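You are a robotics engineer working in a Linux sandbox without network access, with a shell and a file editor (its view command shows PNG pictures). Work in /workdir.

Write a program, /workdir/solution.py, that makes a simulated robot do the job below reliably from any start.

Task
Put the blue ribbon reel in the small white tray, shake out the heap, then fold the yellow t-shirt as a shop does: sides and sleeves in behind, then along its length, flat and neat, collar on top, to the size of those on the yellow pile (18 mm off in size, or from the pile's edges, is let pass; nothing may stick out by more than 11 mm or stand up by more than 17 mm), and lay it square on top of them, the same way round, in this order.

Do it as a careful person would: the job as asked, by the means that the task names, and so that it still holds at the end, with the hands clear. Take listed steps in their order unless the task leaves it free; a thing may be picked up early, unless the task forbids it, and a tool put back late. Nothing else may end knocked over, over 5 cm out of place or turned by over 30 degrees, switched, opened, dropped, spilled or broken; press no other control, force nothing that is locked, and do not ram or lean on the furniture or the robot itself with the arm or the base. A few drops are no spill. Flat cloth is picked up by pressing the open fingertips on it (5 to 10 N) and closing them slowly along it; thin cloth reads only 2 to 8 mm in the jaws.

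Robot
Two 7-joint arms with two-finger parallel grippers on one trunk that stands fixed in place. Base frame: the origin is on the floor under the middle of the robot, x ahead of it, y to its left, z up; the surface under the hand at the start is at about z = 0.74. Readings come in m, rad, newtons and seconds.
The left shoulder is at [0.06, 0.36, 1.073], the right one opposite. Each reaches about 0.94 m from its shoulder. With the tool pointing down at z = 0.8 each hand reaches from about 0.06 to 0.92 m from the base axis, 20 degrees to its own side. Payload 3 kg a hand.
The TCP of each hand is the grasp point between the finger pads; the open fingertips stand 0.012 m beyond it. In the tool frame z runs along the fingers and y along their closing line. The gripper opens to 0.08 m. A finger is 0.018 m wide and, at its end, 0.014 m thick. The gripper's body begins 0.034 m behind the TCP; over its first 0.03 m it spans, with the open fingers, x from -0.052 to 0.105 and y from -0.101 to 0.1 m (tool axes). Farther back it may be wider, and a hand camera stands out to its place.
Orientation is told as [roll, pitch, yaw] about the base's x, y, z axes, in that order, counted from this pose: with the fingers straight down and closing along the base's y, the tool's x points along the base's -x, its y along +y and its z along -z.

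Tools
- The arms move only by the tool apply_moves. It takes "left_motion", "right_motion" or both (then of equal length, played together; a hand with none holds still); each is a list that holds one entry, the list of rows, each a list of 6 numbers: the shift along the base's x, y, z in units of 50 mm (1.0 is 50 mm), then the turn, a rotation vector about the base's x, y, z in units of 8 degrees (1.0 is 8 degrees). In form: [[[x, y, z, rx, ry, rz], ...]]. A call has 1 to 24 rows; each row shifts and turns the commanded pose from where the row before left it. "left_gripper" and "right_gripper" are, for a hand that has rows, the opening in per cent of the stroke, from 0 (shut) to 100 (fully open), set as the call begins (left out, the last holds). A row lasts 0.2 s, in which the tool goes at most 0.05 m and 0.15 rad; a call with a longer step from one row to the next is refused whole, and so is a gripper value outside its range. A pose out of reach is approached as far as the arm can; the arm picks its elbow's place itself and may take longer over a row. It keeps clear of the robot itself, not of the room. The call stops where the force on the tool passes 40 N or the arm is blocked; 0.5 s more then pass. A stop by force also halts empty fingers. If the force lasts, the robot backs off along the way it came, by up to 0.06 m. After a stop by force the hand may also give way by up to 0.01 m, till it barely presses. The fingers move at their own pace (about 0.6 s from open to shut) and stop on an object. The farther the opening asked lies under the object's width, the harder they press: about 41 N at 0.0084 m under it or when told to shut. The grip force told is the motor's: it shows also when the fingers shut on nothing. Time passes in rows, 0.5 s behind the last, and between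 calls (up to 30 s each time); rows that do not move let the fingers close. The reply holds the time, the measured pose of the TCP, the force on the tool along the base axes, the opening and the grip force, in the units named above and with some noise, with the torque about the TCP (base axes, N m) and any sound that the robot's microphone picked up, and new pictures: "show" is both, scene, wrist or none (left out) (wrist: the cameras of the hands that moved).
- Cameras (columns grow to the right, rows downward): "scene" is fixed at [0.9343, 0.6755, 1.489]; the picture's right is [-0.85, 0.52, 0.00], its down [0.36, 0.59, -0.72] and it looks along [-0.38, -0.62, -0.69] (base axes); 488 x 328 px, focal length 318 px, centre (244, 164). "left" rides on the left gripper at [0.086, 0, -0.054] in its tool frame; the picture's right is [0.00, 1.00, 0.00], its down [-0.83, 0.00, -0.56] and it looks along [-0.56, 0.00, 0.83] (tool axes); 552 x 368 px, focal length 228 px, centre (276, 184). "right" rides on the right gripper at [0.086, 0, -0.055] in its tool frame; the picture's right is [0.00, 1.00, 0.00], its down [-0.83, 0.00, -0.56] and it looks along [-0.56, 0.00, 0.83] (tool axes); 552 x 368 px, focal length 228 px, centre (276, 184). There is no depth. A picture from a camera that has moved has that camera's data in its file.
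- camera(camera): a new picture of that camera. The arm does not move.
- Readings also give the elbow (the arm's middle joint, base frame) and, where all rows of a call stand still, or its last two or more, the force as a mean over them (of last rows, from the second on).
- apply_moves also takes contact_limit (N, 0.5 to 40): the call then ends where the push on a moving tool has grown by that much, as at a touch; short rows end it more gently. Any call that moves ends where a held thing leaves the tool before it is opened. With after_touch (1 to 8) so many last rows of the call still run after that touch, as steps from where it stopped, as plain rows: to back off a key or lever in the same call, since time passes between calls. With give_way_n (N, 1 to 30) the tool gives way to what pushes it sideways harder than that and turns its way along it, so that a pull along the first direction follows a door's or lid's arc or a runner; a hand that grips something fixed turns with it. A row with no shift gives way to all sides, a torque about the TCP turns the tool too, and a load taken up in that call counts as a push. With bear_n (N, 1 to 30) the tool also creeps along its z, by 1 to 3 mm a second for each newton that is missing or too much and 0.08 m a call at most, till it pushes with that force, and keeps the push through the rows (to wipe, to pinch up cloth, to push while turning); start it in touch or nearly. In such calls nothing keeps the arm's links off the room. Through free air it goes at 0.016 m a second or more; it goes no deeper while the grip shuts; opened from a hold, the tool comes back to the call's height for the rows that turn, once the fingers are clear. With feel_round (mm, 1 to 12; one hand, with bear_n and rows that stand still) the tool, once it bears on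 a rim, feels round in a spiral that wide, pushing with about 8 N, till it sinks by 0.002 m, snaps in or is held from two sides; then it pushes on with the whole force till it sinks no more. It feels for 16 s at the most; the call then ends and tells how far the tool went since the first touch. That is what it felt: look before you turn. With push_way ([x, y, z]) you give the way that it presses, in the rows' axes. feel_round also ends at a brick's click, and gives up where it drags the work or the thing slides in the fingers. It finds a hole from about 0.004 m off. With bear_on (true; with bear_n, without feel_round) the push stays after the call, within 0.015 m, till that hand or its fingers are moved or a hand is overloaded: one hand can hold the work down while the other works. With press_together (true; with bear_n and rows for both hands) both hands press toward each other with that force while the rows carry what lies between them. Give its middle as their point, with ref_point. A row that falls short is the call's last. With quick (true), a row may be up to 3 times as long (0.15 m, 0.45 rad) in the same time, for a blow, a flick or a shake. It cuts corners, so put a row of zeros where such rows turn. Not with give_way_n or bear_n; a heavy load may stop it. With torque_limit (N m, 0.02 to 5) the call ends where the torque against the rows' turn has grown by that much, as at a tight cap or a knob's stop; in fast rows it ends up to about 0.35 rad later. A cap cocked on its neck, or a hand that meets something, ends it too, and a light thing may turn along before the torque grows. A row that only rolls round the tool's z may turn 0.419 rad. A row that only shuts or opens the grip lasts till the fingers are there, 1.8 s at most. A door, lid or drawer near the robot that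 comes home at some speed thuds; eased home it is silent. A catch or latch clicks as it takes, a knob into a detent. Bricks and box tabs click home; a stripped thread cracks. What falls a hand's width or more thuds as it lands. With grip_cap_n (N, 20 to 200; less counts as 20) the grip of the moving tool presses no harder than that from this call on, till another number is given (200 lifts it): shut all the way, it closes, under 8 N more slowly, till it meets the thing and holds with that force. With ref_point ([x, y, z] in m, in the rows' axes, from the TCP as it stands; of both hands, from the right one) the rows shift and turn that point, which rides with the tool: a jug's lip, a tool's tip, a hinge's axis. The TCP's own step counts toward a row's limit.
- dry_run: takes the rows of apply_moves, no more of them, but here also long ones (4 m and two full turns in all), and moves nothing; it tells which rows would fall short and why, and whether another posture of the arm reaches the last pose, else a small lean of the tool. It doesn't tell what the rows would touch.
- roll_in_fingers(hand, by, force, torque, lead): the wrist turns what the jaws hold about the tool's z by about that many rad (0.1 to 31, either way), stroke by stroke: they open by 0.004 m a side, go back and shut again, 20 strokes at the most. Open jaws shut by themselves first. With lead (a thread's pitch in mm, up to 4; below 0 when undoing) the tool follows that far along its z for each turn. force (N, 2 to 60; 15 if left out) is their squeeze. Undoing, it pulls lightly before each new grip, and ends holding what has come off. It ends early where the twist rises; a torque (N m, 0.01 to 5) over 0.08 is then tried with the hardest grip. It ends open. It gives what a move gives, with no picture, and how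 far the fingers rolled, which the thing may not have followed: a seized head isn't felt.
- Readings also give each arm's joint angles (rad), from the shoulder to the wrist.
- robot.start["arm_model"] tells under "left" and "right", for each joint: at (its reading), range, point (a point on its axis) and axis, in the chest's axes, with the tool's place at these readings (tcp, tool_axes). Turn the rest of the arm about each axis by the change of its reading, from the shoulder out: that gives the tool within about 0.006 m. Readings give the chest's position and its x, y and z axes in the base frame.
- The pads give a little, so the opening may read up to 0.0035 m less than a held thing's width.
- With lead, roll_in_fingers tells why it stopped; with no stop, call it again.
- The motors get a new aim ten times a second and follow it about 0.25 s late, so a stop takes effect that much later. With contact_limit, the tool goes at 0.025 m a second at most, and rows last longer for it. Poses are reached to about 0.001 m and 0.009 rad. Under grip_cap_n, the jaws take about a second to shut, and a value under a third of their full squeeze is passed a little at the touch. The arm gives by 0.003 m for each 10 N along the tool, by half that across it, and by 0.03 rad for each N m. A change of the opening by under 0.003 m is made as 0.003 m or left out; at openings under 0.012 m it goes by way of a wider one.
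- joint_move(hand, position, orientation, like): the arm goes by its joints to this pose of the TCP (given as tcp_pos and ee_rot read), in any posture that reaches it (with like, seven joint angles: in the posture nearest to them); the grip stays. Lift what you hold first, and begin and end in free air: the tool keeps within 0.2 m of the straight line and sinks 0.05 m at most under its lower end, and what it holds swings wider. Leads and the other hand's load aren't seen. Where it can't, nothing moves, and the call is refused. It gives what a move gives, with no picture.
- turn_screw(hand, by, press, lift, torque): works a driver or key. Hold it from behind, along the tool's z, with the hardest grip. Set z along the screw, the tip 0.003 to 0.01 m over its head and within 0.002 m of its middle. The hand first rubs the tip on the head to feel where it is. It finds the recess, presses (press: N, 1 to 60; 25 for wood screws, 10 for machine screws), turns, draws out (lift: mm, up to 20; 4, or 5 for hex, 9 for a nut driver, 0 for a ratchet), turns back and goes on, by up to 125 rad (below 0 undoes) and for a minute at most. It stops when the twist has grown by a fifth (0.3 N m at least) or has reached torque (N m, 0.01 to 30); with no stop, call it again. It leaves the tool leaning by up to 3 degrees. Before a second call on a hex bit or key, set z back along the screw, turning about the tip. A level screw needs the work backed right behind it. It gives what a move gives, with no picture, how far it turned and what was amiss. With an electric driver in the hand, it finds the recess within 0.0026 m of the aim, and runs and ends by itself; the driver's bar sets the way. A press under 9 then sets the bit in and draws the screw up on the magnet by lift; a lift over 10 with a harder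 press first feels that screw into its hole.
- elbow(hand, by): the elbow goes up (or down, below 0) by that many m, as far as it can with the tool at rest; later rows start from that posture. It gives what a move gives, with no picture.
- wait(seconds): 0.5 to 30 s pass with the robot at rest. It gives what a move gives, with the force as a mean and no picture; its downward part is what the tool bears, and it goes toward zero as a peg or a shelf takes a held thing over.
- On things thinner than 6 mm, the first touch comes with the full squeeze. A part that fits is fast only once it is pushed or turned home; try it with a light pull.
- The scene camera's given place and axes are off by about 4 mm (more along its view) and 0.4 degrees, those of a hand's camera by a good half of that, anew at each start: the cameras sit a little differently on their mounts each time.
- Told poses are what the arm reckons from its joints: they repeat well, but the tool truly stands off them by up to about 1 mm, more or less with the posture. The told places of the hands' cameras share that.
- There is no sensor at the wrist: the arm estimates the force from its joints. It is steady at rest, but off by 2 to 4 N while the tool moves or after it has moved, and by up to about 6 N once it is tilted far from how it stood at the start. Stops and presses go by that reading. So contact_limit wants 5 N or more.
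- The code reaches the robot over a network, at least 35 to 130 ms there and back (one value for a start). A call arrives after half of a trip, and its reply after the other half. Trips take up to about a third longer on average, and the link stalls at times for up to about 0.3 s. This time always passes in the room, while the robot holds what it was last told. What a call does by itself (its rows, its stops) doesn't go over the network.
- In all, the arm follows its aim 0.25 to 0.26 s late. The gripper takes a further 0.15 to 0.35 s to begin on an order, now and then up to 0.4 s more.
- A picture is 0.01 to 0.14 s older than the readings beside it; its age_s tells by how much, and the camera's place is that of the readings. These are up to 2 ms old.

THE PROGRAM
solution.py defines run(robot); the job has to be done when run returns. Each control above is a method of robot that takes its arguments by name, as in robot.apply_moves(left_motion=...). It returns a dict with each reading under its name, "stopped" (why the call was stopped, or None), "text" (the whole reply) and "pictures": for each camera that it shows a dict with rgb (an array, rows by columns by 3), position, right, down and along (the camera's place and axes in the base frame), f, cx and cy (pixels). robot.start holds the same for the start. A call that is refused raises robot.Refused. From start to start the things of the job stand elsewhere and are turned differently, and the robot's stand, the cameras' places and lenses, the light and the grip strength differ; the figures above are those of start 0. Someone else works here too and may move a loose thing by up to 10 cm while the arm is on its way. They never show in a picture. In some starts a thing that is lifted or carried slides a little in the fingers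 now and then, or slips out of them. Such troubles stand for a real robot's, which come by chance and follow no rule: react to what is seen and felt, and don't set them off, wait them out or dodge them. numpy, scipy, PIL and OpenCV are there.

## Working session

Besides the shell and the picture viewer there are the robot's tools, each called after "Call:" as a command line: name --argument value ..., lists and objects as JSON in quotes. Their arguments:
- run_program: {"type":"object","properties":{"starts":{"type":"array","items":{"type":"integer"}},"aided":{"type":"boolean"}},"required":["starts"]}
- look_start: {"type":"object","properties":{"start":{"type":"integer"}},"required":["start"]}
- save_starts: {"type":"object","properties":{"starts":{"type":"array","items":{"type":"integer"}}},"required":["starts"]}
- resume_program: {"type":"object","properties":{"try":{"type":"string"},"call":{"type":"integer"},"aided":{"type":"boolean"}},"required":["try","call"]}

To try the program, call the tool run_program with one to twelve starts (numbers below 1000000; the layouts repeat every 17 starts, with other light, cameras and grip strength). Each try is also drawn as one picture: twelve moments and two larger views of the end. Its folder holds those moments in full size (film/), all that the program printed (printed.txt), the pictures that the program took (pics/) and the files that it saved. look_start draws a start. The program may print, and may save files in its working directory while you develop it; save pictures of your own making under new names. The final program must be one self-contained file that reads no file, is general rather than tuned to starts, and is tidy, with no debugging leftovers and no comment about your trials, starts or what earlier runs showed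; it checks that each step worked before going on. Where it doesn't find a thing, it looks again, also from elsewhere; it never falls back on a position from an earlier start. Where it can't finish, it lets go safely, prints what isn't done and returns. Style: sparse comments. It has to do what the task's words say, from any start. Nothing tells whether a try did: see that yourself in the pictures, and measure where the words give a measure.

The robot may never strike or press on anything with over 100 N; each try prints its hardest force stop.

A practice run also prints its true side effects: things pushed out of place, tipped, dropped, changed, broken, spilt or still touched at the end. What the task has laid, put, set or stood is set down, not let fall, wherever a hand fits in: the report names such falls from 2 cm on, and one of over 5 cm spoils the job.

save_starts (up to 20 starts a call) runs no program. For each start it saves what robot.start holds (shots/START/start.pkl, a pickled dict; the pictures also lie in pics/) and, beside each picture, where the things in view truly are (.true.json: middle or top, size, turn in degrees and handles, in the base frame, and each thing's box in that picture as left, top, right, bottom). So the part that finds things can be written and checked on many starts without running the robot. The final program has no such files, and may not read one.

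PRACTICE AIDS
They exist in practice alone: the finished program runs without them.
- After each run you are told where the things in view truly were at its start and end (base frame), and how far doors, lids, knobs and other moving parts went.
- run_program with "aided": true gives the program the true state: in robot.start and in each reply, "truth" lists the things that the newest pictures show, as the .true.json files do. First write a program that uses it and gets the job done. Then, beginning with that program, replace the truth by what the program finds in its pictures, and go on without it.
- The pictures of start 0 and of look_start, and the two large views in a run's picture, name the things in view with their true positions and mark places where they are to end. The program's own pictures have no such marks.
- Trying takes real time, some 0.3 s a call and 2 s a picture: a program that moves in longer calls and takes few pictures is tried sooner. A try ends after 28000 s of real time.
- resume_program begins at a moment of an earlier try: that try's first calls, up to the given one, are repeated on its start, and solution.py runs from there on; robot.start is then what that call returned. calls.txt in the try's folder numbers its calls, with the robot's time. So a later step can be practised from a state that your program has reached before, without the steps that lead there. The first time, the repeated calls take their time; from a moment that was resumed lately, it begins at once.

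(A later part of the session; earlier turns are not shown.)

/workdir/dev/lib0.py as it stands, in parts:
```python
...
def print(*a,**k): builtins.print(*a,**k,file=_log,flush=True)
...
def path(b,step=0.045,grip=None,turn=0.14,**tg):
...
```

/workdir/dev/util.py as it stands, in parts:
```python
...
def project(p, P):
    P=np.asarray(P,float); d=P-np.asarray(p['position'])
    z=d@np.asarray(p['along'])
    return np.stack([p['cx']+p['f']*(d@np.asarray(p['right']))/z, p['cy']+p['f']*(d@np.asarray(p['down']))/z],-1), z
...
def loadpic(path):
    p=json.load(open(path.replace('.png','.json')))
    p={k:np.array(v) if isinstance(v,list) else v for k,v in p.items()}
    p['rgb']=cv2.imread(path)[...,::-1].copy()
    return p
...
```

View /tmp/a.png

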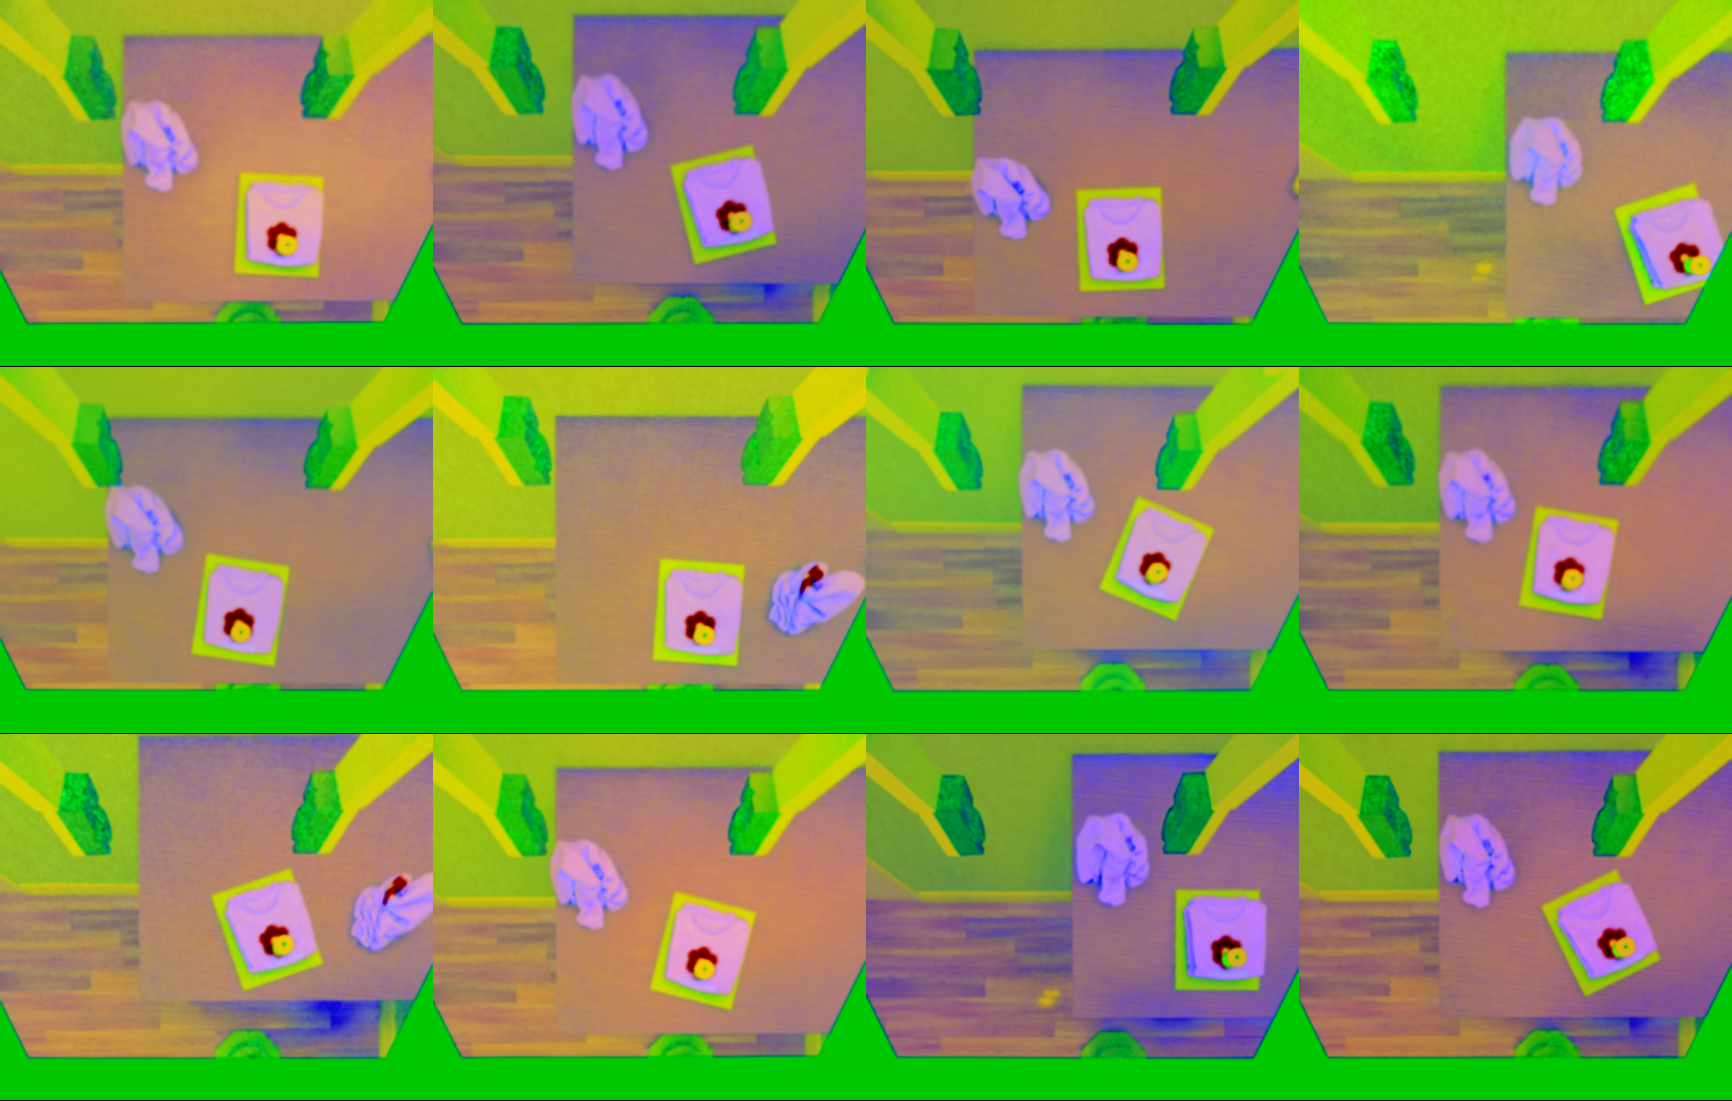

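```bash
mkdir -p /workdir/src; cd /workdir; cat > src/a_motion.py <<'E'
"""Put the reel in the tray, shake out the yellow t-shirt, fold it and lay it on the pile."""
from collections import namedtuple

import cv2
import numpy as np
from scipy.spatial.transform import Rotation

HANDS = ("left", "right")
SIDE = {"left": 1, "right": -1}
TABLE = 0.74
TIP = 0.012
UP = np.array([0.0, 0.0, 1.0])
STILL = np.zeros(6)


class Trouble(Exception):
    """A step did not work out."""


def other(hand):
    return "left" if hand == "right" else "right"


def hand_on(side):
    return "left" if side > 0 else "right"


def heading(degrees):
    return np.array([np.cos(np.radians(degrees)), np.sin(np.radians(degrees))])


def bearing(vector):
    return float(np.degrees(np.arctan2(vector[1], vector[0])))


def unit(vector):
    return np.asarray(vector, float) / max(np.linalg.norm(vector), 1e-9)


def wrap(degrees, period=360):
    return (degrees + period / 2) % period - period / 2


def at(point, z):
    return np.array([point[0], point[1], z])


def turned(yaw=0.0, lean=0.0, towards=None):
    """Tool turned by yaw, its fingers leaning towards a bearing (by default that of the yaw)."""
    way = heading(yaw if towards is None else towards)
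    tilt = Rotation.from_rotvec(np.radians(lean) * np.array([way[1], -way[0], 0]))
    return tilt * Rotation.from_euler("z", yaw, degrees=True)


def from_shoulder(hand, point):
    return np.asarray(point) - np.array([0.06, 0.36 * SIDE[hand], 1.073])[:len(point)]


def strain(hand, point, rotation):
    """How far the arm is stretched in a pose; 1 is its comfortable limit."""
    axis = rotation.apply(-UP)
    wrist = from_shoulder(hand, point) - 0.21 * axis
    axial = wrist @ axis
    return np.hypot(axial, np.linalg.norm(wrist - axial * axis) - 0.088) / 0.70


def reaching(hand, point, yaw, most=60):
    """Pose at a point, leaning outwards no more than the reach calls for."""
    out = bearing(from_shoulder(hand, point))
    for lean in range(0, most + 1, 2):
        rotation = turned(yaw, lean, out)
        if strain(hand, point, rotation) < 0.98:
            break
    return np.asarray(point, float), rotation


def level(hand, point, yaw):
    """Pose at a point with both fingertips at one height, leaning only as the reach calls for."""
    leans = sorted(range(-34, 19, 2), key=abs)
    costs = [max(strain(hand, point, turned(yaw, lean)), 0.98) + 2e-4 * abs(lean) for lean in leans]
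    return np.asarray(point, float), turned(yaw, leans[int(np.argmin(costs))])


class Arms:
    """Moves, grips and pictures, told in base coordinates."""

    def __init__(self, robot):
        self.robot = robot
        self.state = robot.wait(seconds=0.5)

    def position(self, hand):
        return np.array(self.state[hand + "_tcp_pos"])

    def rotation(self, hand):
        return Rotation.from_euler("xyz", self.state[hand + "_ee_rot"])

    def gap(self, hand):
        return self.state[hand + "_finger_gap"]

    def picture(self, camera):
        return self.robot.camera(camera=camera)["pictures"][camera]

    def play(self, rows, grip=None, **options):
        """Run rows (m, rad) for one or both hands; returns why they were stopped, if they were."""
        for first in range(0, max(map(len, rows.values())), 24):
            call = dict(options)
            for hand, steps in rows.items():
                steps = np.array(steps[first:first + 24]) / ([0.05] * 3 + [np.radians(8)] * 3)
                call[hand + "_motion"] = [steps.tolist()]
                if grip is not None:
                    call[hand + "_gripper"] = float(grip)
            try:
                self.state = self.robot.apply_moves(**call)
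            except self.robot.Refused as refusal:
                raise Trouble(f"a move was refused: {refusal}")
            if self.state["stopped"]:
                return self.state["stopped"]
        return None

    def rows_through(self, ways, step):
        now = {hand: (self.position(hand), self.rotation(hand)) for hand in ways}
        rows = {hand: [] for hand in ways}
        for index in range(max(map(len, ways.values()))):
            legs = {}
            for hand, way in ways.items():
                point, rotation = way[min(index, len(way) - 1)]
                rotation = now[hand][1] if rotation is None else rotation
                legs[hand] = np.r_[point - now[hand][0], (rotation * now[hand][1].inv()).as_rotvec()]
                now[hand] = np.asarray(point, float), rotation
            count = max(max(np.linalg.norm(leg[:3]) / step, np.linalg.norm(leg[3:]) / 0.14)
                        for leg in legs.values())
            count = max(1, int(np.ceil(count)))
            for hand, leg in legs.items():
                rows[hand] += [leg / count] * count
        return rows, now

    def move(self, ways, grip=None, step=0.047):
        """Go through poses, {hand: [(point, rotation or None), ...]}, and check the arrival."""
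        rows, goals = self.rows_through(ways, step)
        stopped = self.play(rows, grip)
        if stopped:
            raise Trouble(f"a move was stopped: {stopped}")
        for hand, (point, rotation) in goals.items():
            off = np.linalg.norm(point - self.position(hand))
            if off > 0.015 or (rotation * self.rotation(hand).inv()).magnitude() > 0.2:
                raise Trouble(f"the {hand} hand did not arrive")

    def grip(self, hands, opening, **options):
        return self.play({hand: [STILL] for hand in hands}, opening, **options)

    def rise(self, hands, z, grip=None):
        low = [hand for hand in hands if self.position(hand)[2] < z - 0.01]
        if low:
            self.move({hand: [(at(self.position(hand), z), None)] for hand in low}, grip)

    def pinch(self, poses, opening, clear=0.03):
        """Press the open fingertips on the cloth and close them along it."""
        def above(point, rotation, height):
            axis = rotation.apply(UP)
            return at(point, TABLE + TIP) + axis * height / axis[2], rotation

        self.move({hand: [above(*pose, 0.11), above(*pose, clear - TIP)]
                   for hand, pose in poses.items()}, opening)
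        self.play({hand: [STILL] * 2 for hand in poses}, bear_n=7)
        self.grip(poses, 0, bear_n=7)
        if not self.holding(poses):
            raise Trouble("a pinch came up empty")

    def holding(self, hands):
        return all(0.0008 < self.gap(hand) < 0.04 for hand in hands)

    def shake(self, hands, times=2):
        swing = np.array([0.05, 0, 0.075, 0, 0, 0])
        rows = [-swing, STILL, swing, STILL] * times + [STILL] * 2
        self.play({hand: rows for hand in hands}, quick=True)
E
cat > src/b_vision.py <<'E'


CELL = 0.002
ORIGIN = np.array([0.1, -1.2])
SHAPE = (560, 1020)
GRID = ORIGIN + CELL * np.stack(np.indices(SHAPE), -1)
MAT_SIZE = np.array([0.30, 0.25])
PILE_TOP = TABLE + 0.049
REEL_HEIGHT = 0.022

Box = namedtuple("Box", "centre yaw size")


def cells(points):
    """Base points as (column, row) of the map."""
    return ((np.asarray(points) - ORIGIN) / CELL)[..., ::-1]


def places(columns_rows):
    return ORIGIN + CELL * np.asarray(columns_rows, float)[..., ::-1]


def disc(radius):
    size = 2 * int(round(radius / CELL)) + 1
    return cv2.getStructuringElement(cv2.MORPH_ELLIPSE, (size, size))


def grown(mask, by):
    change = cv2.dilate if by > 0 else cv2.erode
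    return change(mask.astype("u1"), disc(abs(by))) > 0


def painted(polygon):
    mask = np.zeros(SHAPE, "u1")
    cv2.fillPoly(mask, [np.round(cells(polygon) * 8).astype("i4")], 1, shift=3)
    return mask > 0


def axes(yaw):
    return np.array([heading(yaw), heading(yaw + 90)])


def corners(box, margin=0.0):
    signs = np.array([[1, 1], [-1, 1], [-1, -1], [1, -1]])
    return box.centre + (signs * (np.asarray(box.size) / 2 + margin)) @ axes(box.yaw)


def outlines(mask, least=0.0):
    """Outlines of a mask's patches in base coordinates, the largest first."""
    found = cv2.findContours(mask.astype("u1"), cv2.RETR_EXTERNAL, cv2.CHAIN_APPROX_NONE)[0]
    found = [line for line in found if cv2.contourArea(line) * CELL ** 2 > least]
    return [places(line[:, 0]) for line in sorted(found, key=cv2.contourArea, reverse=True)]


def enclosing(points, near_yaw=0.0):
    """The least rectangle round the points, its yaw within 45 degrees of the one given."""
    yaw = cv2.minAreaRect(np.asarray(points, "f4"))[2]
    yaw = near_yaw + wrap(yaw - near_yaw, 90)
    local = points @ axes(yaw).T
    low, high = local.min(0), local.max(0)
    return Box((low + high) / 2 @ axes(yaw), yaw, high - low)


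class Map:
    """A wrist picture as it falls on a level plane, sorted by colour."""

    def __init__(self, picture, z):
        offset = np.dstack([GRID, np.full(SHAPE, z)]) - picture["position"]
        depth = np.maximum(offset @ picture["along"], 1e-6)
        right, down = offset @ picture["right"] / depth, offset @ picture["down"] / depth
        column = picture["cx"] + picture["f"] * right - 0.5
        row = picture["cy"] + picture["f"] * down - 0.5
        height, width = picture["rgb"].shape[:2]
        fingers = (down > 0.24) & (np.abs(right) > 0.27)
        self.seen = (column > 1) & (column < width - 2) & (row > 1) & (row < height - 2) & ~fingers
        smooth = cv2.GaussianBlur(picture["rgb"].astype("f4"), (0, 0), 0.7)
        self.rgb = cv2.remap(smooth, column.astype("f4"), row.astype("f4"), cv2.INTER_LINEAR)
        self.log = np.log(self.rgb + 4)
        self.warm = self.log[..., 1] - self.log[..., 2]
        self.green = self.log[..., 1] - self.log[..., 0]
        self.yellowness = np.minimum(self.warm + 2 * self.green, self.warm - 0.2)
        self.yellow = self.seen & (self.yellowness > 0.21)
        self.pink = self.seen & (self.warm < 0) & (self.green < -0.45)
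        self.grey = self.seen & (np.abs(self.warm) < 0.25) & (np.abs(self.green) < 0.17)
        self.light = self.rgb.min(2)


def agreed(maps, test):
    """Where every map that sees a place passes the test."""
    passed = [test(view) | ~view.seen for view in maps]
    return np.all(passed, 0) & np.any([view.seen for view in maps], 0)


def find_pile(picture):
    """The mat, the top shirt on it (yaw towards its collar) and how sure that is; or None."""
    low, high = Map(picture, TABLE + 0.008), Map(picture, PILE_TOP - 0.004)
    best = None
    for line in outlines(low.yellow | low.pink, 0.025):
        patch = painted(cv2.convexHull(line.astype("f4"))[:, 0])
        ring = grown(patch, 0.012) & ~grown(patch, 0.004)
        share = low.grey[ring].mean()
        if share > 0.35 and (best is None or share > best[0]):
            best = share, patch
    if best is None:
        return None
    patch = best[1]
    whole = grown(patch, 0.005) | (low.grey & grown(patch, 0.06))
    line = outlines(grown(grown(whole, -0.005), 0.005))[0]
    mat = enclosing(line)
    if mat.size[1] > mat.size[0]:
        mat = enclosing(line, mat.yaw + 90)
    tops = outlines((high.yellow | high.pink) & painted(corners(mat, 0.01)), 0.02)
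    if not tops:
        return None
    top = enclosing(tops[0], mat.yaw)
    flower = high.pink & painted(corners(top))
    if flower.any() and (GRID[flower].mean(0) - top.centre) @ heading(top.yaw) > 0:
        top = top._replace(yaw=wrap(top.yaw + 180))
    return mat._replace(yaw=wrap(mat.yaw, 180)), top


def find_edge(maps, axis, span, stretch):
    """The first clear line across an axis on the way through span, seen along stretch."""
    index = np.arange(*np.round((np.array(span) - ORIGIN[axis]) / CELL).astype(int),
                      1 if span[1] > span[0] else -1)
    first, last = np.round((np.array(stretch) - ORIGIN[1 - axis]) / CELL).astype(int)
    hits = looks = 0
    for view in maps:
        log, seen = np.moveaxis(view.log, axis, 0), np.moveaxis(view.seen, axis, 0)
        log = cv2.blur(np.ascontiguousarray(log), (9, 3))
        change = (log[index + 4] - log[index - 4])[:, first:last]
        valid = (seen[index + 5] & seen[index - 5])[:, first:last]
        size = np.abs(change[..., 1] - change[..., 2]) + 0.5 * np.abs(change[..., 1])
        hits = hits + (np.minimum(size / 0.12, 1) * valid).sum(1)
        looks = looks + valid.sum(1)
    score = hits / np.maximum(looks, 60)
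    if score.max() < 0.5:
        return None
    start = int(np.argmax(score > 0.85 * score.max()))
    return ORIGIN[axis] + CELL * index[start + int(np.argmax(score[start:start + 8]))]


def find_reel(picture, z, region):
    """Middle of the white flange with its dark bore, and how clearly it shows."""
    view = Map(picture, z)
    light = cv2.blur(view.light, (3, 3))
    flange = np.full(SHAPE, 255, "f4")
    for angle in range(0, 360, 30):
        shift = np.round(0.016 * heading(angle) / CELL).astype(int)
        flange = np.minimum(flange, np.roll(light * view.seen, shift, (0, 1)))
    score = np.where(region & view.seen, (flange - light) / np.percentile(light[view.seen], 99.9), 0)
    best = np.unravel_index(np.argmax(score), SHAPE)
    return GRID[best], score[best]


def find_tray(picture, region):
    view = Map(picture, TABLE + 0.016)
    white = view.grey & region
    found = []
    for line in outlines(grown(grown(white, 0.006), -0.006), 0.007):
        box = enclosing(line)
        inside = painted(corners(box, -0.01))
        if np.abs(box.size - 0.12).max() < 0.025 and view.seen[painted(corners(box))].mean() > 0.95:
            found.append((np.median(view.light[inside]), box))
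    return max(found, key=lambda item: item[0])[1] if found else None
E
cat > dev/t_survey.py <<'E'
import sys,json,pickle,time; sys.path.insert(0,'/workdir/dev')
from util import loadpic
exec(open('src/a_motion.py').read()+open('src/b_vision.py').read())
for s in (0,1,2,3,8,9,10,11,12,14,15,16):
    P=[loadpic(f'runs/011_start{s}/pics/00{i}_{h}.png') for i,h in ((2,'left'),(3,'right'))]
    t=time.process_time()
    r=[find_pile(p) for p in P]
    print(s,*[x and (x[0].centre.round(3),round(x[0].yaw),x[0].size.round(3),x[1].centre.round(3),round(x[1].yaw),x[1].size.round(3)) for x in r],sep='\n   ')
    mat=[x for x in r if x][0][0]; M=[Map(p,TABLE) for p in P]
    left=find_edge(M,1,(mat.centre[1]+0.17,0.8),(mat.centre[0]-0.15,mat.centre[0]+0.5))
    near=find_edge(M,0,(mat.centre[0],0.15),(-0.6,left))
    reg=(GRID[...,0]>near)&(GRID[...,0]<near+0.7)&(GRID[...,1]<left)
    print('   left %.3f near %.3f (%.3f)'%(left,near,mat.centre[0]-near),'reel',[find_reel(p,PILE_TOP+0.022,reg) for p in P],'tray',[find_tray(p,reg) for p in P][1],round(time.process_time()-t,2))
E
python3 dev/t_survey.py
```

```text
0
   (array([0.524, 0.064]), -3, array([0.308, 0.263]), array([0.513, 0.068]), -3, array([0.23 , 0.213]))
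   (array([0.52 , 0.067]), -3, array([0.303, 0.268]), array([0.511, 0.057]), -3, array([0.227, 0.213]))
   left 0.532 near 0.296 (0.228) reel [(array([0.454, 0.068]), np.float32(0.6825715)), (array([0.45 , 0.068]), np.float32(0.61023754))] tray Box(centre=array([ 0.66603361, -0.47033765]), yaw=37.69420623779297, size=array([0.12926719, 0.1333675 ])) 0.67
1
   (array([0.585, 0.025]), 14, array([0.305, 0.269]), array([0.574, 0.032]), 15, array([0.231, 0.22 ]))
   (array([0.581, 0.033]), 14, array([0.302, 0.259]), array([0.57 , 0.023]), 16, array([0.232, 0.21 ]))
   left 0.480 near 0.352 (0.233) reel [(array([0.516, 0.012]), np.float32(0.7709451)), (array([0.514, 0.014]), np.float32(0.7389713))] tray Box(centre=array([ 0.72911322, -0.49439622]), yaw=15.945427894592285, size=array([0.12829477, 0.13104199])) 0.58
2
   (array([0.482, 0.138]), 2, array([0.307, 0.258]), array([0.473, 0.139]), 3, array([0.23 , 0.211]))
   (array([0.479, 0.15 ]), 2, array([0.305, 0.274]), array([0.471, 0.133]), 3, array([0.231, 0.223]))
   left 0.578 near 0.244 (0.238) reel [(array([0.41 , 0.136]), np.float32(0.8240621)), (array([0.408, 0.14 ]), np.float32(0.75028425))] tray Box(centre=array([ 0.65065069, -0.43756848]), yaw=-24.443984985351562, size=array([0.1325825 , 0.12811342])) 0.57
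3
   (array([ 0.472, -0.219]), 18, array([0.306, 0.286]), array([ 0.459, -0.198]), 17, array([0.23 , 0.236]))
   (array([ 0.473, -0.205]), 18, array([0.304, 0.254]), array([ 0.465, -0.209]), 18, array([0.228, 0.204]))
   left 0.282 near 0.242 (0.230) reel [(array([ 0.4 , -0.23]), np.float32(0.71373916)), (array([ 0.406, -0.226]), np.float32(0.80642694))] tray Box(centre=array([ 0.6416, -0.7092]), yaw=26.56505012512207, size=array([0.12521981, 0.13595293])) 0.59
8
   (array([0.47, 0.18]), -9, array([0.307, 0.257]), array([0.462, 0.18 ]), -8, array([0.23 , 0.207]))
   (array([0.465, 0.189]), -9, array([0.31 , 0.282]), array([0.457, 0.17 ]), -8, array([0.228, 0.228]))
   left 0.580 near 0.246 (0.224) reel [(array([0.4 , 0.19]), np.float32(0.8494115)), (array([0.394, 0.192]), np.float32(0.8905542))] tray Box(centre=array([ 0.63702489, -0.45559336]), yaw=14.93140697479248, size=array([0.13050614, 0.13115029])) 0.57
9
   (array([0.464, 0.104]), -4, array([0.308, 0.26 ]), array([0.456, 0.105]), -3, array([0.232, 0.214]))
   (array([0.464, 0.105]), -4, array([0.303, 0.269]), array([0.456, 0.091]), -3, array([0.228, 0.216]))
   left 0.534 near 0.250 (0.214) reel [(array([0.392, 0.11 ]), np.float32(0.88693357)), (array([0.394, 0.104]), np.float32(0.89090717))] tray Box(centre=array([ 0.62952147, -0.47540062]), yaw=-23.49860382080078, size=array([0.13086195, 0.12543922])) 0.57
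10
   (array([0.622, 0.031]), -23, array([0.303, 0.253]), array([0.609, 0.036]), -22, array([0.233, 0.207]))
   (array([0.625, 0.03 ]), -23, array([0.302, 0.271]), array([0.613, 0.019]), -22, array([0.23 , 0.219]))
   left 0.430 near 0.350 (0.272) reel [(array([0.558, 0.056]), np.float32(0.80067116)), (array([0.558, 0.052]), np.float32(0.9261248))] tray Box(centre=array([ 0.71653846, -0.56630769]), yaw=33.690067291259766, size=array([0.12369814, 0.13090925])) 0.57
11
   (array([0.609, 0.093]), -10, array([0.307, 0.256]), array([0.597, 0.095]), -9, array([0.231, 0.208]))
   (array([0.61 , 0.107]), -10, array([0.309, 0.277]), array([0.6  , 0.093]), -9, array([0.229, 0.221]))
   left 0.482 near 0.352 (0.257) reel [(array([0.54 , 0.104]), np.float32(0.6255487)), (array([0.54 , 0.112]), np.float32(0.8216997))] tray Box(centre=array([ 0.73508639, -0.53375266]), yaw=3.945192575454712, size=array([0.11407388, 0.13120558])) 0.55
12
   (array([0.611, 0.097]), 18, array([0.304, 0.265]), array([0.601, 0.101]), 19, array([0.231, 0.218]))
   (array([0.607, 0.104]), 19, array([0.305, 0.264]), array([0.598, 0.09 ]), 21, array([0.24 , 0.215]))
   left 0.484 near 0.400 (0.211) reel [(array([0.544, 0.078]), np.float32(0.89701825)), (array([0.544, 0.076]), np.float32(0.91461986))] tray None 0.55
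14
   (array([0.548, 0.092]), -14, array([0.308, 0.258]), array([0.538, 0.095]), -13, array([0.232, 0.21 ]))
   (array([0.545, 0.098]), -14, array([0.306, 0.276]), array([0.535, 0.086]), -14, array([0.23 , 0.221]))
   left 0.532 near 0.298 (0.250) reel [(array([0.48 , 0.108]), np.float32(0.8116907)), (array([0.476, 0.11 ]), np.float32(0.8796681))] tray Box(centre=array([ 0.67645681, -0.52762367]), yaw=3.945192575454712, size=array([0.12852231, 0.12989835])) 0.53
15
   (array([ 0.579, -0.161]), 0, array([0.298, 0.274]), array([ 0.569, -0.14 ]), 0, array([0.23 , 0.228]))
   (array([ 0.581, -0.151]), 0, array([0.302, 0.254]), array([ 0.571, -0.154]), 0, array([0.234, 0.204]))
   left 0.282 near 0.346 (0.233) reel [(array([ 0.51, -0.15]), np.float32(0.91812956)), (array([ 0.51, -0.15]), np.float32(0.85280514))] tray Box(centre=array([ 0.72710949, -0.79005108]), yaw=19.98313331604004, size=array([0.12576146, 0.13755159])) 0.54
16
   (array([ 0.604, -0.009]), 26, array([0.301, 0.269]), array([0.59 , 0.001]), 27, array([0.227, 0.222]))
   (array([ 0.603, -0.007]), 26, array([0.303, 0.252]), array([ 0.593, -0.015]), 27, array([0.236, 0.205]))
   left 0.480 near 0.350 (0.254) reel [(array([ 0.538, -0.034]), np.float32(0.8819244)), (array([ 0.54 , -0.036]), np.float32(0.9457998))] tray None 0.56
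```

```bash
cd /workdir; cat > src/c_cloth.py <<'E'


def tips(mask, radius=0.05):
    """The outline of a patch, and for each of its points how little cloth lies round it."""
    line = outlines(mask)[0]
    kernel = disc(radius).astype("f4")
    cover = cv2.filter2D(mask.astype("f4"), -1, kernel / kernel.sum())
    columns, rows = np.round(cells(line)).astype(int).T
    return line, 1 - cover[rows, columns]


def inside_tip(mask, point, radius=0.04):
    """Where to pinch the corner of the cloth that lies at a point of its outline."""
    cloth = GRID[mask]
    return cloth[np.linalg.norm(cloth - point, axis=1) < radius].mean(0)


def farthest(line, direction):
    return line[np.argmax(line @ unit(direction))]
E
cat > src/d_job.py <<'E'


class Job:
    def __init__(self, robot):
        self.arms = Arms(robot)
        self.near = self.left = self.mat = self.pile = self.tray = None
        self.home = self.zone = None

    def views(self, y, spread=0.2, x=None):
        """Pictures from both hands, held side by side high over the table."""
        x = max(0.45, self.near + 0.17) if x is None else x
        self.arms.rise(HANDS, 0.88, 100)
        self.arms.move({hand: [(np.array([x, y + spread * SIDE[hand], 1.22]), turned(0, -10))]
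                        for hand in HANDS}, 100)
        return [self.arms.picture(hand) for hand in HANDS]

    def on_table(self):
        x, y = GRID[..., 0], GRID[..., 1]
        return (x > self.near - 0.03) & (x < self.near + 0.75) & (y < self.left + 0.03)

    def survey(self):
        for x, y in ((0.45, 0), (0.5, -0.15), (0.4, 0.15)):
            pictures = self.views(y, 0.28, x)
            piles = [found for found in map(find_pile, pictures) if found]
            if not piles:
                continue
            self.mat, self.pile = min(piles, key=lambda found: np.abs(found[0].size - MAT_SIZE).sum())
            maps = [Map(picture, TABLE) for picture in pictures]
            x, y = self.mat.centre
            self.left = find_edge(maps, 1, (y + 0.17, 0.8), (x - 0.15, x + 0.5))
            self.near = self.left and find_edge(maps, 0, (x, 0.15), (-0.6, self.left))
            if self.near:
                return pictures
        raise Trouble("the pile and the table's edges were not found")

    def hover(self, hand, point, z, yaw=0.0):
        """Picture with the hand's camera about over a point, at height z."""
        rotation = turned(yaw, -10)
        self.arms.rise([hand], 0.9)
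        self.arms.move({hand: [(at(point + 0.02 * heading(yaw), z - 0.07), rotation)]})
        return self.arms.picture(hand)

    def park(self, hand):
        self.arms.rise([hand], 0.9)
        self.arms.move({hand: [(np.array([0.42, 0.5 * SIDE[hand], 1.08]), turned())]})

    def reel_in(self, picture, region):
        """Where the reel stands, on the pile or on the table; None if it is not seen."""
        on_pile = painted(corners(self.pile, 0.005))
        found = [(find_reel(picture, z + REEL_HEIGHT, region & part), z)
                 for z, part in ((PILE_TOP, on_pile), (TABLE, ~grown(on_pile, 0.02)))]
        (point, score), z = max(found, key=lambda item: item[0][1])
        return at(point, z) if score > 0.35 else None

    def look_for_tray(self, pictures):
        region = self.on_table() & ~painted(corners(self.mat, 0.02))
        for y in (None, -0.35, 0.0):
            if y is not None:
                pictures = self.views(y, 0.25)
            for picture in pictures[::-1]:
                self.tray = find_tray(picture, region) or self.tray
                if self.tray:
                    return
        raise Trouble("the tray was not found")

    def move_reel(self, pictures):
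        arms, hand = self.arms, "right"
        self.look_for_tray(pictures)
        reel = next((found for found in (self.reel_in(picture, self.on_table()) for picture in pictures)
                     if found is not None), None)
        if reel is None:
            raise Trouble("the reel was not found")
        self.park(other(hand))
        goal = at(self.tray.centre, TABLE + 0.02)
        out = bearing(from_shoulder(hand, goal))
        lean = next((lean for lean in range(0, 18, 2) if strain(hand, goal, turned(out, lean)) < 0.97), 18)
        for height in (0.13, 0.05, 0.05, 0.05):
            rotation = turned(bearing(from_shoulder(hand, reel)), lean)
            arms.move({hand: [(reel + rotation.apply(UP) * height + 0.014 * UP, rotation)]}, 100)
            seen = self.reel_in(arms.picture(hand), np.linalg.norm(GRID - reel[:2], axis=2) < 0.16)
            if seen is None:
                raise Trouble("the reel was lost from sight")
            moved, reel = np.linalg.norm(seen - reel), seen
            if height < 0.1 and moved < 0.01:
                break
        arms.move({hand: [(reel + rotation.apply(UP) * 0.03 + 0.014 * UP, rotation),
                          (reel + 0.015 * UP, rotation)]}, step=0.025)
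        arms.grip([hand], 0)
        if not 0.035 < arms.gap(hand) < 0.056:
            raise Trouble("the reel is not in the hand")
        arms.rise([hand], 0.9)
        for height in (0.14, 0.06, 0.06, 0.06):
            goal = at(self.tray.centre, TABLE + 0.004 + 0.015)
            rotation = turned(bearing(from_shoulder(hand, goal)), lean)
            arms.move({hand: [(goal + rotation.apply(UP) * height, rotation)]})
            arms.picture(hand)
            if height < 0.1:
                break
        arms.move({hand: [(goal + 0.008 * UP, rotation)]}, step=0.025)
        arms.play({hand: [np.r_[-0.004 * UP, 0, 0, 0]] * 4}, contact_limit=5)
        arms.grip([hand], 80)
        arms.move({hand: [(goal + rotation.apply(UP) * 0.16, rotation)]})
        arms.picture(hand)

    def shirt_in(self, pictures):
        """The loose shirt's patch on the table, and its print."""
        maps = [Map(picture, TABLE + 0.004) for picture in pictures]
        pile = np.zeros(SHAPE, bool)
        for picture in pictures:
            eye, top = picture["position"], corners(self.pile, 0.014)
            shadow = eye[:2] + (top - eye[:2]) * (eye[2] - TABLE) / (eye[2] - PILE_TOP)
            pile |= painted(cv2.convexHull(np.vstack([top, shadow]).astype("f4"))[:, 0])
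        cloth = agreed(maps, lambda view: view.yellow | view.pink) & ~pile
        lines = outlines(grown(grown(grown(cloth, 0.004), -0.008), 0.004), 0.008)
        if not lines:
            raise Trouble("the shirt was not found")
        mask = painted(lines[0])
        return mask, agreed(maps, lambda view: view.pink) & mask

    def plan_room(self):
        """Where the mat is to stand while the shirt is spread, and the middle of the room this gives."""
        half = np.ptp(corners(self.mat)[:, 1]) / 2
        y, tray = self.mat.centre[1], self.tray.centre[1] + 0.1
        to_left = np.clip(-0.04 + 0.3 + half, y, self.left - 0.1)
        to_right = np.clip(-0.3 - half, tray + half, y)
        plans = []
        for stand, low, high in ((to_left, tray, to_left - half), (to_right, to_right + half, self.left)):
            room = min(0.3, (high - low) / 2)
            middle = np.clip(0, low + room, high - room)
            plans.append((abs(middle) + 5 * (0.3 - room), stand, middle))
        return min(plans)[1:]

    def look_at_pile(self, hand):
        found = find_pile(self.hover(hand, self.mat.centre, 1.15))
        if not found:
            raise Trouble("the pile was lost from sight")
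        self.mat, self.pile = found

    def push_mat(self, hand, centre, yaw):
        """Slide the mat sideways with two fingertips on its edge."""
        arms, side = self.arms, np.sign(centre[1] - self.mat.centre[1])
        way = unit(centre - self.mat.centre)

        def pose(centre, yaw, back, z):
            inward = side * heading(yaw + 90)
            point = centre - way * (MAT_SIZE[1] / 2 + 0.0115 + back) / (way @ inward)
            return at(point, z), turned(yaw - 90 * SIDE[hand], 12, bearing(inward))

        start = self.mat.centre, self.mat.yaw
        arms.move({hand: [pose(*start, 0.025, 0.88), pose(*start, 0.02, TABLE + 0.025)]}, 100)
        arms.play({hand: [STILL]}, bear_n=4)
        z = arms.position(hand)[2] + 0.0015
        arms.move({hand: [pose(*start, 0.018, z), pose(*start, -0.005, z)]}, step=0.008)
        arms.move({hand: [pose(centre, yaw, 0, z)]}, step=0.02)
        arms.move({hand: [pose(centre, yaw, 0.02, z + 0.005), pose(centre, yaw, 0.03, 0.9)]})
        shift = centre - self.mat.centre
        self.mat = self.mat._replace(centre=centre)
        self.pile = self.pile._replace(centre=self.pile.centre + shift)

    def lift_heap(self, mask):
        arms, hand = self.arms, "left"
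        line, sharp = tips(mask)
        cost = [strain(hand, at(point, TABLE), turned(0, 0)) for point in line]
        usable = (line[:, 1] < self.left - 0.04) & (line[:, 0] > self.near + 0.03)
        tip = line[np.argmax(sharp + usable - 3 * np.maximum(np.array(cost) - 1.03, 0))]
        spot = inside_tip(mask, tip)
        arms.pinch({hand: level(hand, at(spot, TABLE), bearing(from_shoulder(hand, spot)))}, 70, clear=0.05)
        hold = np.array([self.near + 0.2, min(spot[1], 0.4), 1.38])
        arms.move({hand: [reaching(hand, at(spot, 0.9), 0), reaching(hand, at(hold, 1.15), 0),
                          reaching(hand, hold, 0)]})
        arms.shake([hand], 3)

    def trail(self, hand):
        """Lay the shirt, hanging from one hand, out in a line."""
        side = SIDE[hand]
        first = np.array([self.near + 0.04, self.zone - 0.24 * side, 1.33])
        last = np.array([min(self.near + 0.42, 0.72), self.zone + 0.24 * side, TABLE + 0.035])
        yaw = -38 * side
        self.arms.move({hand: [reaching(hand, first, yaw)]})
        self.arms.move({hand: [reaching(hand, first + (last - first) * part, yaw)
                               for part in (0.33, 0.67, 1)]}, step=0.035)
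        self.arms.grip([hand], 70)
        return unit((first - last)[:2])

    def pinch_pair(self, first, second, opening):
        """Pinch two points, each with the hand that suits it, closing across the line between them."""
        choices = []
        for spots in ((first, second), (second, first)):
            angle = wrap(bearing(spots[0] - spots[1]) - 90)
            poses = {hand: level(hand, at(spot, TABLE + TIP), angle - 90 * SIDE[hand])
                     for hand, spot in zip(HANDS, spots)}
            worst = max(strain(hand, *pose) for hand, pose in poses.items())
            if abs(angle) < 115:
                choices.append((max(worst, 0.95) + abs(angle) / 2000, angle, poses))
        _, angle, poses = min(choices, key=lambda choice: choice[0])
        self.arms.move({hand: [(at(point, 0.98), rotation)] for hand, (point, rotation) in poses.items()}, opening)
        self.arms.pinch(poses, opening, clear=0.035)
        return poses

    def pair(self, middle, width, angle=0.0):
        return {hand: reaching(hand, middle + at(heading(angle + 90), 0) * SIDE[hand] * width / 2,
                               angle - 90 * SIDE[hand]) for hand in HANDS}

    def move_pair(self, stations, step=0.047):
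        self.arms.move({hand: [station[hand] for station in stations] for hand in HANDS}, step=step)
        if not self.arms.holding(HANDS):
            raise Trouble("the shirt slipped out of a hand")

    def span(self):
        left, right = self.arms.position("left"), self.arms.position("right")
        return (left + right) / 2, np.linalg.norm(left - right), wrap(bearing(left - right) - 90)

    def hang(self, stretch):
        """Lift the shirt by both hands, draw it taut and shake it out."""
        middle, width, angle = self.span()
        width -= 0.01
        top = np.array([self.near + 0.14, self.zone, 1.27])
        self.move_pair([self.pair(at(middle + (top - middle) * part, z), width, angle * (1 - part))
                        for part, z in ((0, 0.88), (0.3, 1.02), (0.65, 1.15), (1, top[2]))])
        if stretch:
            count = int(np.clip((0.62 - width) / 0.02, 1, 20))
            rows = [np.array([0, 0.02, 0, 0, 0, 0])] * count
            self.arms.play({"left": rows}, contact_limit=7)
            width = self.span()[1] - 0.02
            self.move_pair([self.pair(top, width)])
        self.arms.shake(HANDS)
        return width

    def lay(self, width, far, drop=0.5):
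        first = np.array([max(0.27, far - drop - 0.03), self.zone, TABLE + drop + 0.02])
        last = np.array([far, self.zone, TABLE + 0.035])
        self.move_pair([self.pair(first, width)])
        self.move_pair([self.pair(first + (last - first) * part, width) for part in (0.33, 0.67, 1)], 0.04)
        self.arms.grip(HANDS, 60)
        self.arms.move({hand: [(self.arms.position(hand) + [0.015, 0, 0.05], None)] for hand in HANDS})
E
cat > dev/hook.py <<'E'


import builtins, os, time
_log = open('log.txt', 'a')
_T0 = time.time()
def print(*a, **k): builtins.print(*a, **k, file=_log, flush=True)
def startno(): return int(os.getcwd().split('start')[-1].split('_')[0])
_n = [0]
class Spy:
    def __init__(s, r): s.r = r; s.Refused = r.Refused; s.start = r.start; s.truth = None
    def __getattr__(s, name):
        def call(**k):
            r = getattr(s.r, name)(**k); _n[0] += 1
            if r.get('truth') and name == 'camera': s.truth = r['truth']
            if name == 'apply_moves':
                extra = [l for l in r['text'].split('\n') if ': [' not in l and 'finger_' not in l and not l.startswith('time') and l.strip()]
                print('  #%d t=%.1f' % (_n[0], r['time']), {a: b for a, b in k.items() if 'motion' not in a}, *['%s %s %s F%s g%.4f' % (h[0], np.round(r[h+'_tcp_pos'], 3).tolist(), np.round(np.degrees(r[h+'_ee_rot'])).astype(int).tolist(), r[h+'_ft_force'], r[h+'_finger_gap']) for h in HANDS if h+'_motion' in k], r['stopped'] or '', ' / '.join(extra)[:260])
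            elif name == 'camera': print('  #%d camera %s' % (_n[0], k['camera']))
            return r
        return call
def truth(job, tag='', names=('yellow t-shirt',)):
    for t in job.arms.robot.truth or []:
        if t['name'] in names and 'centre' in t:
            print('TRUE', tag, t['name'], {k: t[k] for k in ('own_corners', 'neck', 'lies_open', 'top_z', 'centre', 'yaw', 'corners') if k in t and (k != 'corners' or tag.startswith('p'))}, 'real %.0f' % (time.time() - _T0))
def dump(tag, pictures, marks=(), lines=(), z=TABLE + 0.004):
    maps = [Map(p, z) for p in pictures]
    w = sum(m.seen[..., None] * 1.0 for m in maps)
    im = np.ascontiguousarray((sum(m.rgb * m.seen[..., None] for m in maps) / np.maximum(w, 1)).astype('u1'))
    for l in lines: cv2.polylines(im, [np.round(cells(l)).astype('i4')], True, (0, 0, 255), 1)
    for p in marks: cv2.circle(im, tuple(np.round(cells(p[:2])).astype(int).tolist()), 4, (255, 0, 0), -1)
    im = im[30:440, 340:860][::-1, ::-1].copy()
    cv2.putText(im, 's%d %s' % (startno(), tag), (4, 14), 0, 0.5, (255, 0, 0), 1)
    cv2.imwrite('v%03d_%s.png' % (_n[0], tag.split()[0]), im[..., ::-1])
E
cat > dev/e12.py <<'E'
def run(robot):
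    job = Job(Spy(robot)); arms = job.arms
    try:
        pictures = job.survey(); print(job.near, job.left, job.mat, job.pile)
        job.move_reel(pictures); truth(job, 'reel', ('blue ribbon reel', 'small white tray'))
        job.look_at_pile('right'); print(job.mat, job.pile); truth(job, 'pile', ('grey pile mat', 'folded yellow t-shirt'))
        pictures = job.views(0.1, 0.25)
        mask, _ = job.shirt_in(pictures); dump('heap', pictures, lines=outlines(mask))
        stand, job.zone = job.plan_room(); print('room', stand, job.zone)
        job.park('right')
        job.lift_heap(mask)
        job.home = job.mat
        arms.move({'left': [reaching('left', np.array([job.near + 0.2, min(0.5, job.left - 0.05), 1.38]), 0)]})
        job.push_mat('right', np.array([job.mat.centre[0], stand]), job.mat.yaw)
        job.park('right')
        back = job.trail('left')
        pictures = job.views(job.zone); truth(job, 'pile', ('grey pile mat', 'folded yellow t-shirt'))
        job.mat, job.pile = find_pile(pictures[0 if stand > job.zone else 1]); print(job.mat, job.pile)
        keep = None
        for n in range(4):
            mask, pink = job.shirt_in(pictures); truth(job, 'round%d' % n)
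            line = outlines(mask)[0]
            if keep is None:
                old, new = farthest(line, -back), farthest(line, back)
            else:
                old, new = farthest(line, [0.8, keep]), farthest(line, [-1, 0.35 * keep])
            old, new = inside_tip(mask, old), inside_tip(mask, new)
            dump('round%d' % n, pictures, [old, new], [line])
            if n == 3: break
            poses = job.pinch_pair(old, new, 55)
            keep = 1 if np.linalg.norm(poses['left'][0][:2] - new) < 0.01 else -1
            width = job.hang(True); print('width', width)
            job.lay(width, min(0.78, job.near + 0.48), 0.46)
            pictures = job.views(job.zone)
    except Trouble as t:
        print('TROUBLE', t); arms.picture('scene')
E
cat > dev/build.sh <<'E'
#!/bin/sh
cd /workdir; cat src/*.py dev/hook.py "$@" > solution.py; python3 -m py_compile solution.py && rm -rf __pycache__
E
chmod +x dev/build.sh; dev/build.sh dev/e12.py
```

```text
(no output)
```

Call:
run_program --starts '[0,9]' --aided true

```text
start 0: the program ran to its end; ended at 43 s after 31 calls; force stops 0; side effects: class tee is still touched; picture: runs/012_start0/film.png
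truly, at the start (base frame, m): blue ribbon reel middle [0.455, 0.069, 0.8], turned -93.0 degrees; small white tray top [0.671, -0.472, 0.744], turned -53.0 degrees; yellow t-shirt middle [0.749, 0.419, 0.775], its own corners (two of the hem, then the upper outer ends) [[0.81, 0.44, 0.741], [0.756, 0.396, 0.741], [0.645, 0.437, 0.742], [0.727, 0.46, 0.741]], the middle of its top edge [0.734, 0.441, 0.817], 17% lying open; folded yellow t-shirt middle [0.521, 0.065, 0.779], turned -93.0 degrees; folded yellow t-shirt middle [0.527, 0.064, 0.758], turned -94.0 degrees; grey pile mat middle [0.525, 0.065, 0.744], turned -93.0 degrees; small white tray middle [0.671, -0.472, 0.75], turned -53.0 degrees
truly, at the end (base frame, m): blue ribbon reel middle [0.667, -0.47, 0.755], turned -151.0 degrees; small white tray top [0.671, -0.473, 0.744], turned -53.0 degrees; yellow t-shirt middle [0.75, 0.42, 0.773], its own corners (two of the hem, then the upper outer ends) [[0.81, 0.44, 0.741], [0.756, 0.396, 0.741], [0.645, 0.437, 0.742], [0.727, 0.46, 0.741]], the middle of its top edge [0.737, 0.444, 0.815], 17% lying open; small white tray middle [0.671, -0.473, 0.75], turned -53.0 degrees; folded yellow t-shirt middle [0.527, 0.064, 0.758], turned -94.0 degrees; folded yellow t-shirt middle [0.521, 0.065, 0.779], turned -93.0 degrees; grey pile mat middle [0.525, 0.065, 0.744], turned -93.0 degrees

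start 9: the program ran to its end; ended at 40 s after 31 calls; force stops 0; side effects: class tee is still touched; picture: runs/012_start9/film.png
truly, at the start (base frame, m): blue ribbon reel middle [0.393, 0.111, 0.8], turned -94.0 degrees; small white tray top [0.628, -0.473, 0.744], turned -113.0 degrees; yellow t-shirt middle [0.504, -0.203, 0.776], its own corners (two of the hem, then the upper outer ends) [[0.431, -0.199, 0.743], [0.516, -0.181, 0.76], [0.52, -0.304, 0.741], [0.45, -0.126, 0.741]], the middle of its top edge [0.597, -0.251, 0.742], 17% lying open; folded yellow t-shirt middle [0.459, 0.105, 0.779], turned -94.0 degrees; grey pile mat middle [0.463, 0.105, 0.744], turned -94.0 degrees; small white tray middle [0.628, -0.473, 0.75], turned -113.0 degrees; blue linen napkin middle [0.627, -0.76, 0.76], its own corners [[0.615, -0.762, 0.741], [0.555, -0.816, 0.741], [0.644, -0.792, 0.787], [0.743, -0.737, 0.741]], 16% lying open
truly, at the end (base frame, m): blue ribbon reel middle [0.627, -0.474, 0.755], turned -160.0 degrees; small white tray top [0.628, -0.473, 0.744], turned -113.0 degrees; yellow t-shirt middle [0.504, -0.202, 0.775], its own corners (two of the hem, then the upper outer ends) [[0.431, -0.199, 0.743], [0.516, -0.181, 0.76], [0.52, -0.304, 0.741], [0.45, -0.126, 0.741]], the middle of its top edge [0.597, -0.25, 0.743], 17% lying open; folded yellow t-shirt middle [0.459, 0.105, 0.779], turned -94.0 degrees; grey pile mat middle [0.463, 0.105, 0.744], turned -94.0 degrees; folded yellow t-shirt middle [0.465, 0.103, 0.758], turned -95.0 degrees; small white tray middle [0.628, -0.473, 0.75], turned -113.0 degrees
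```

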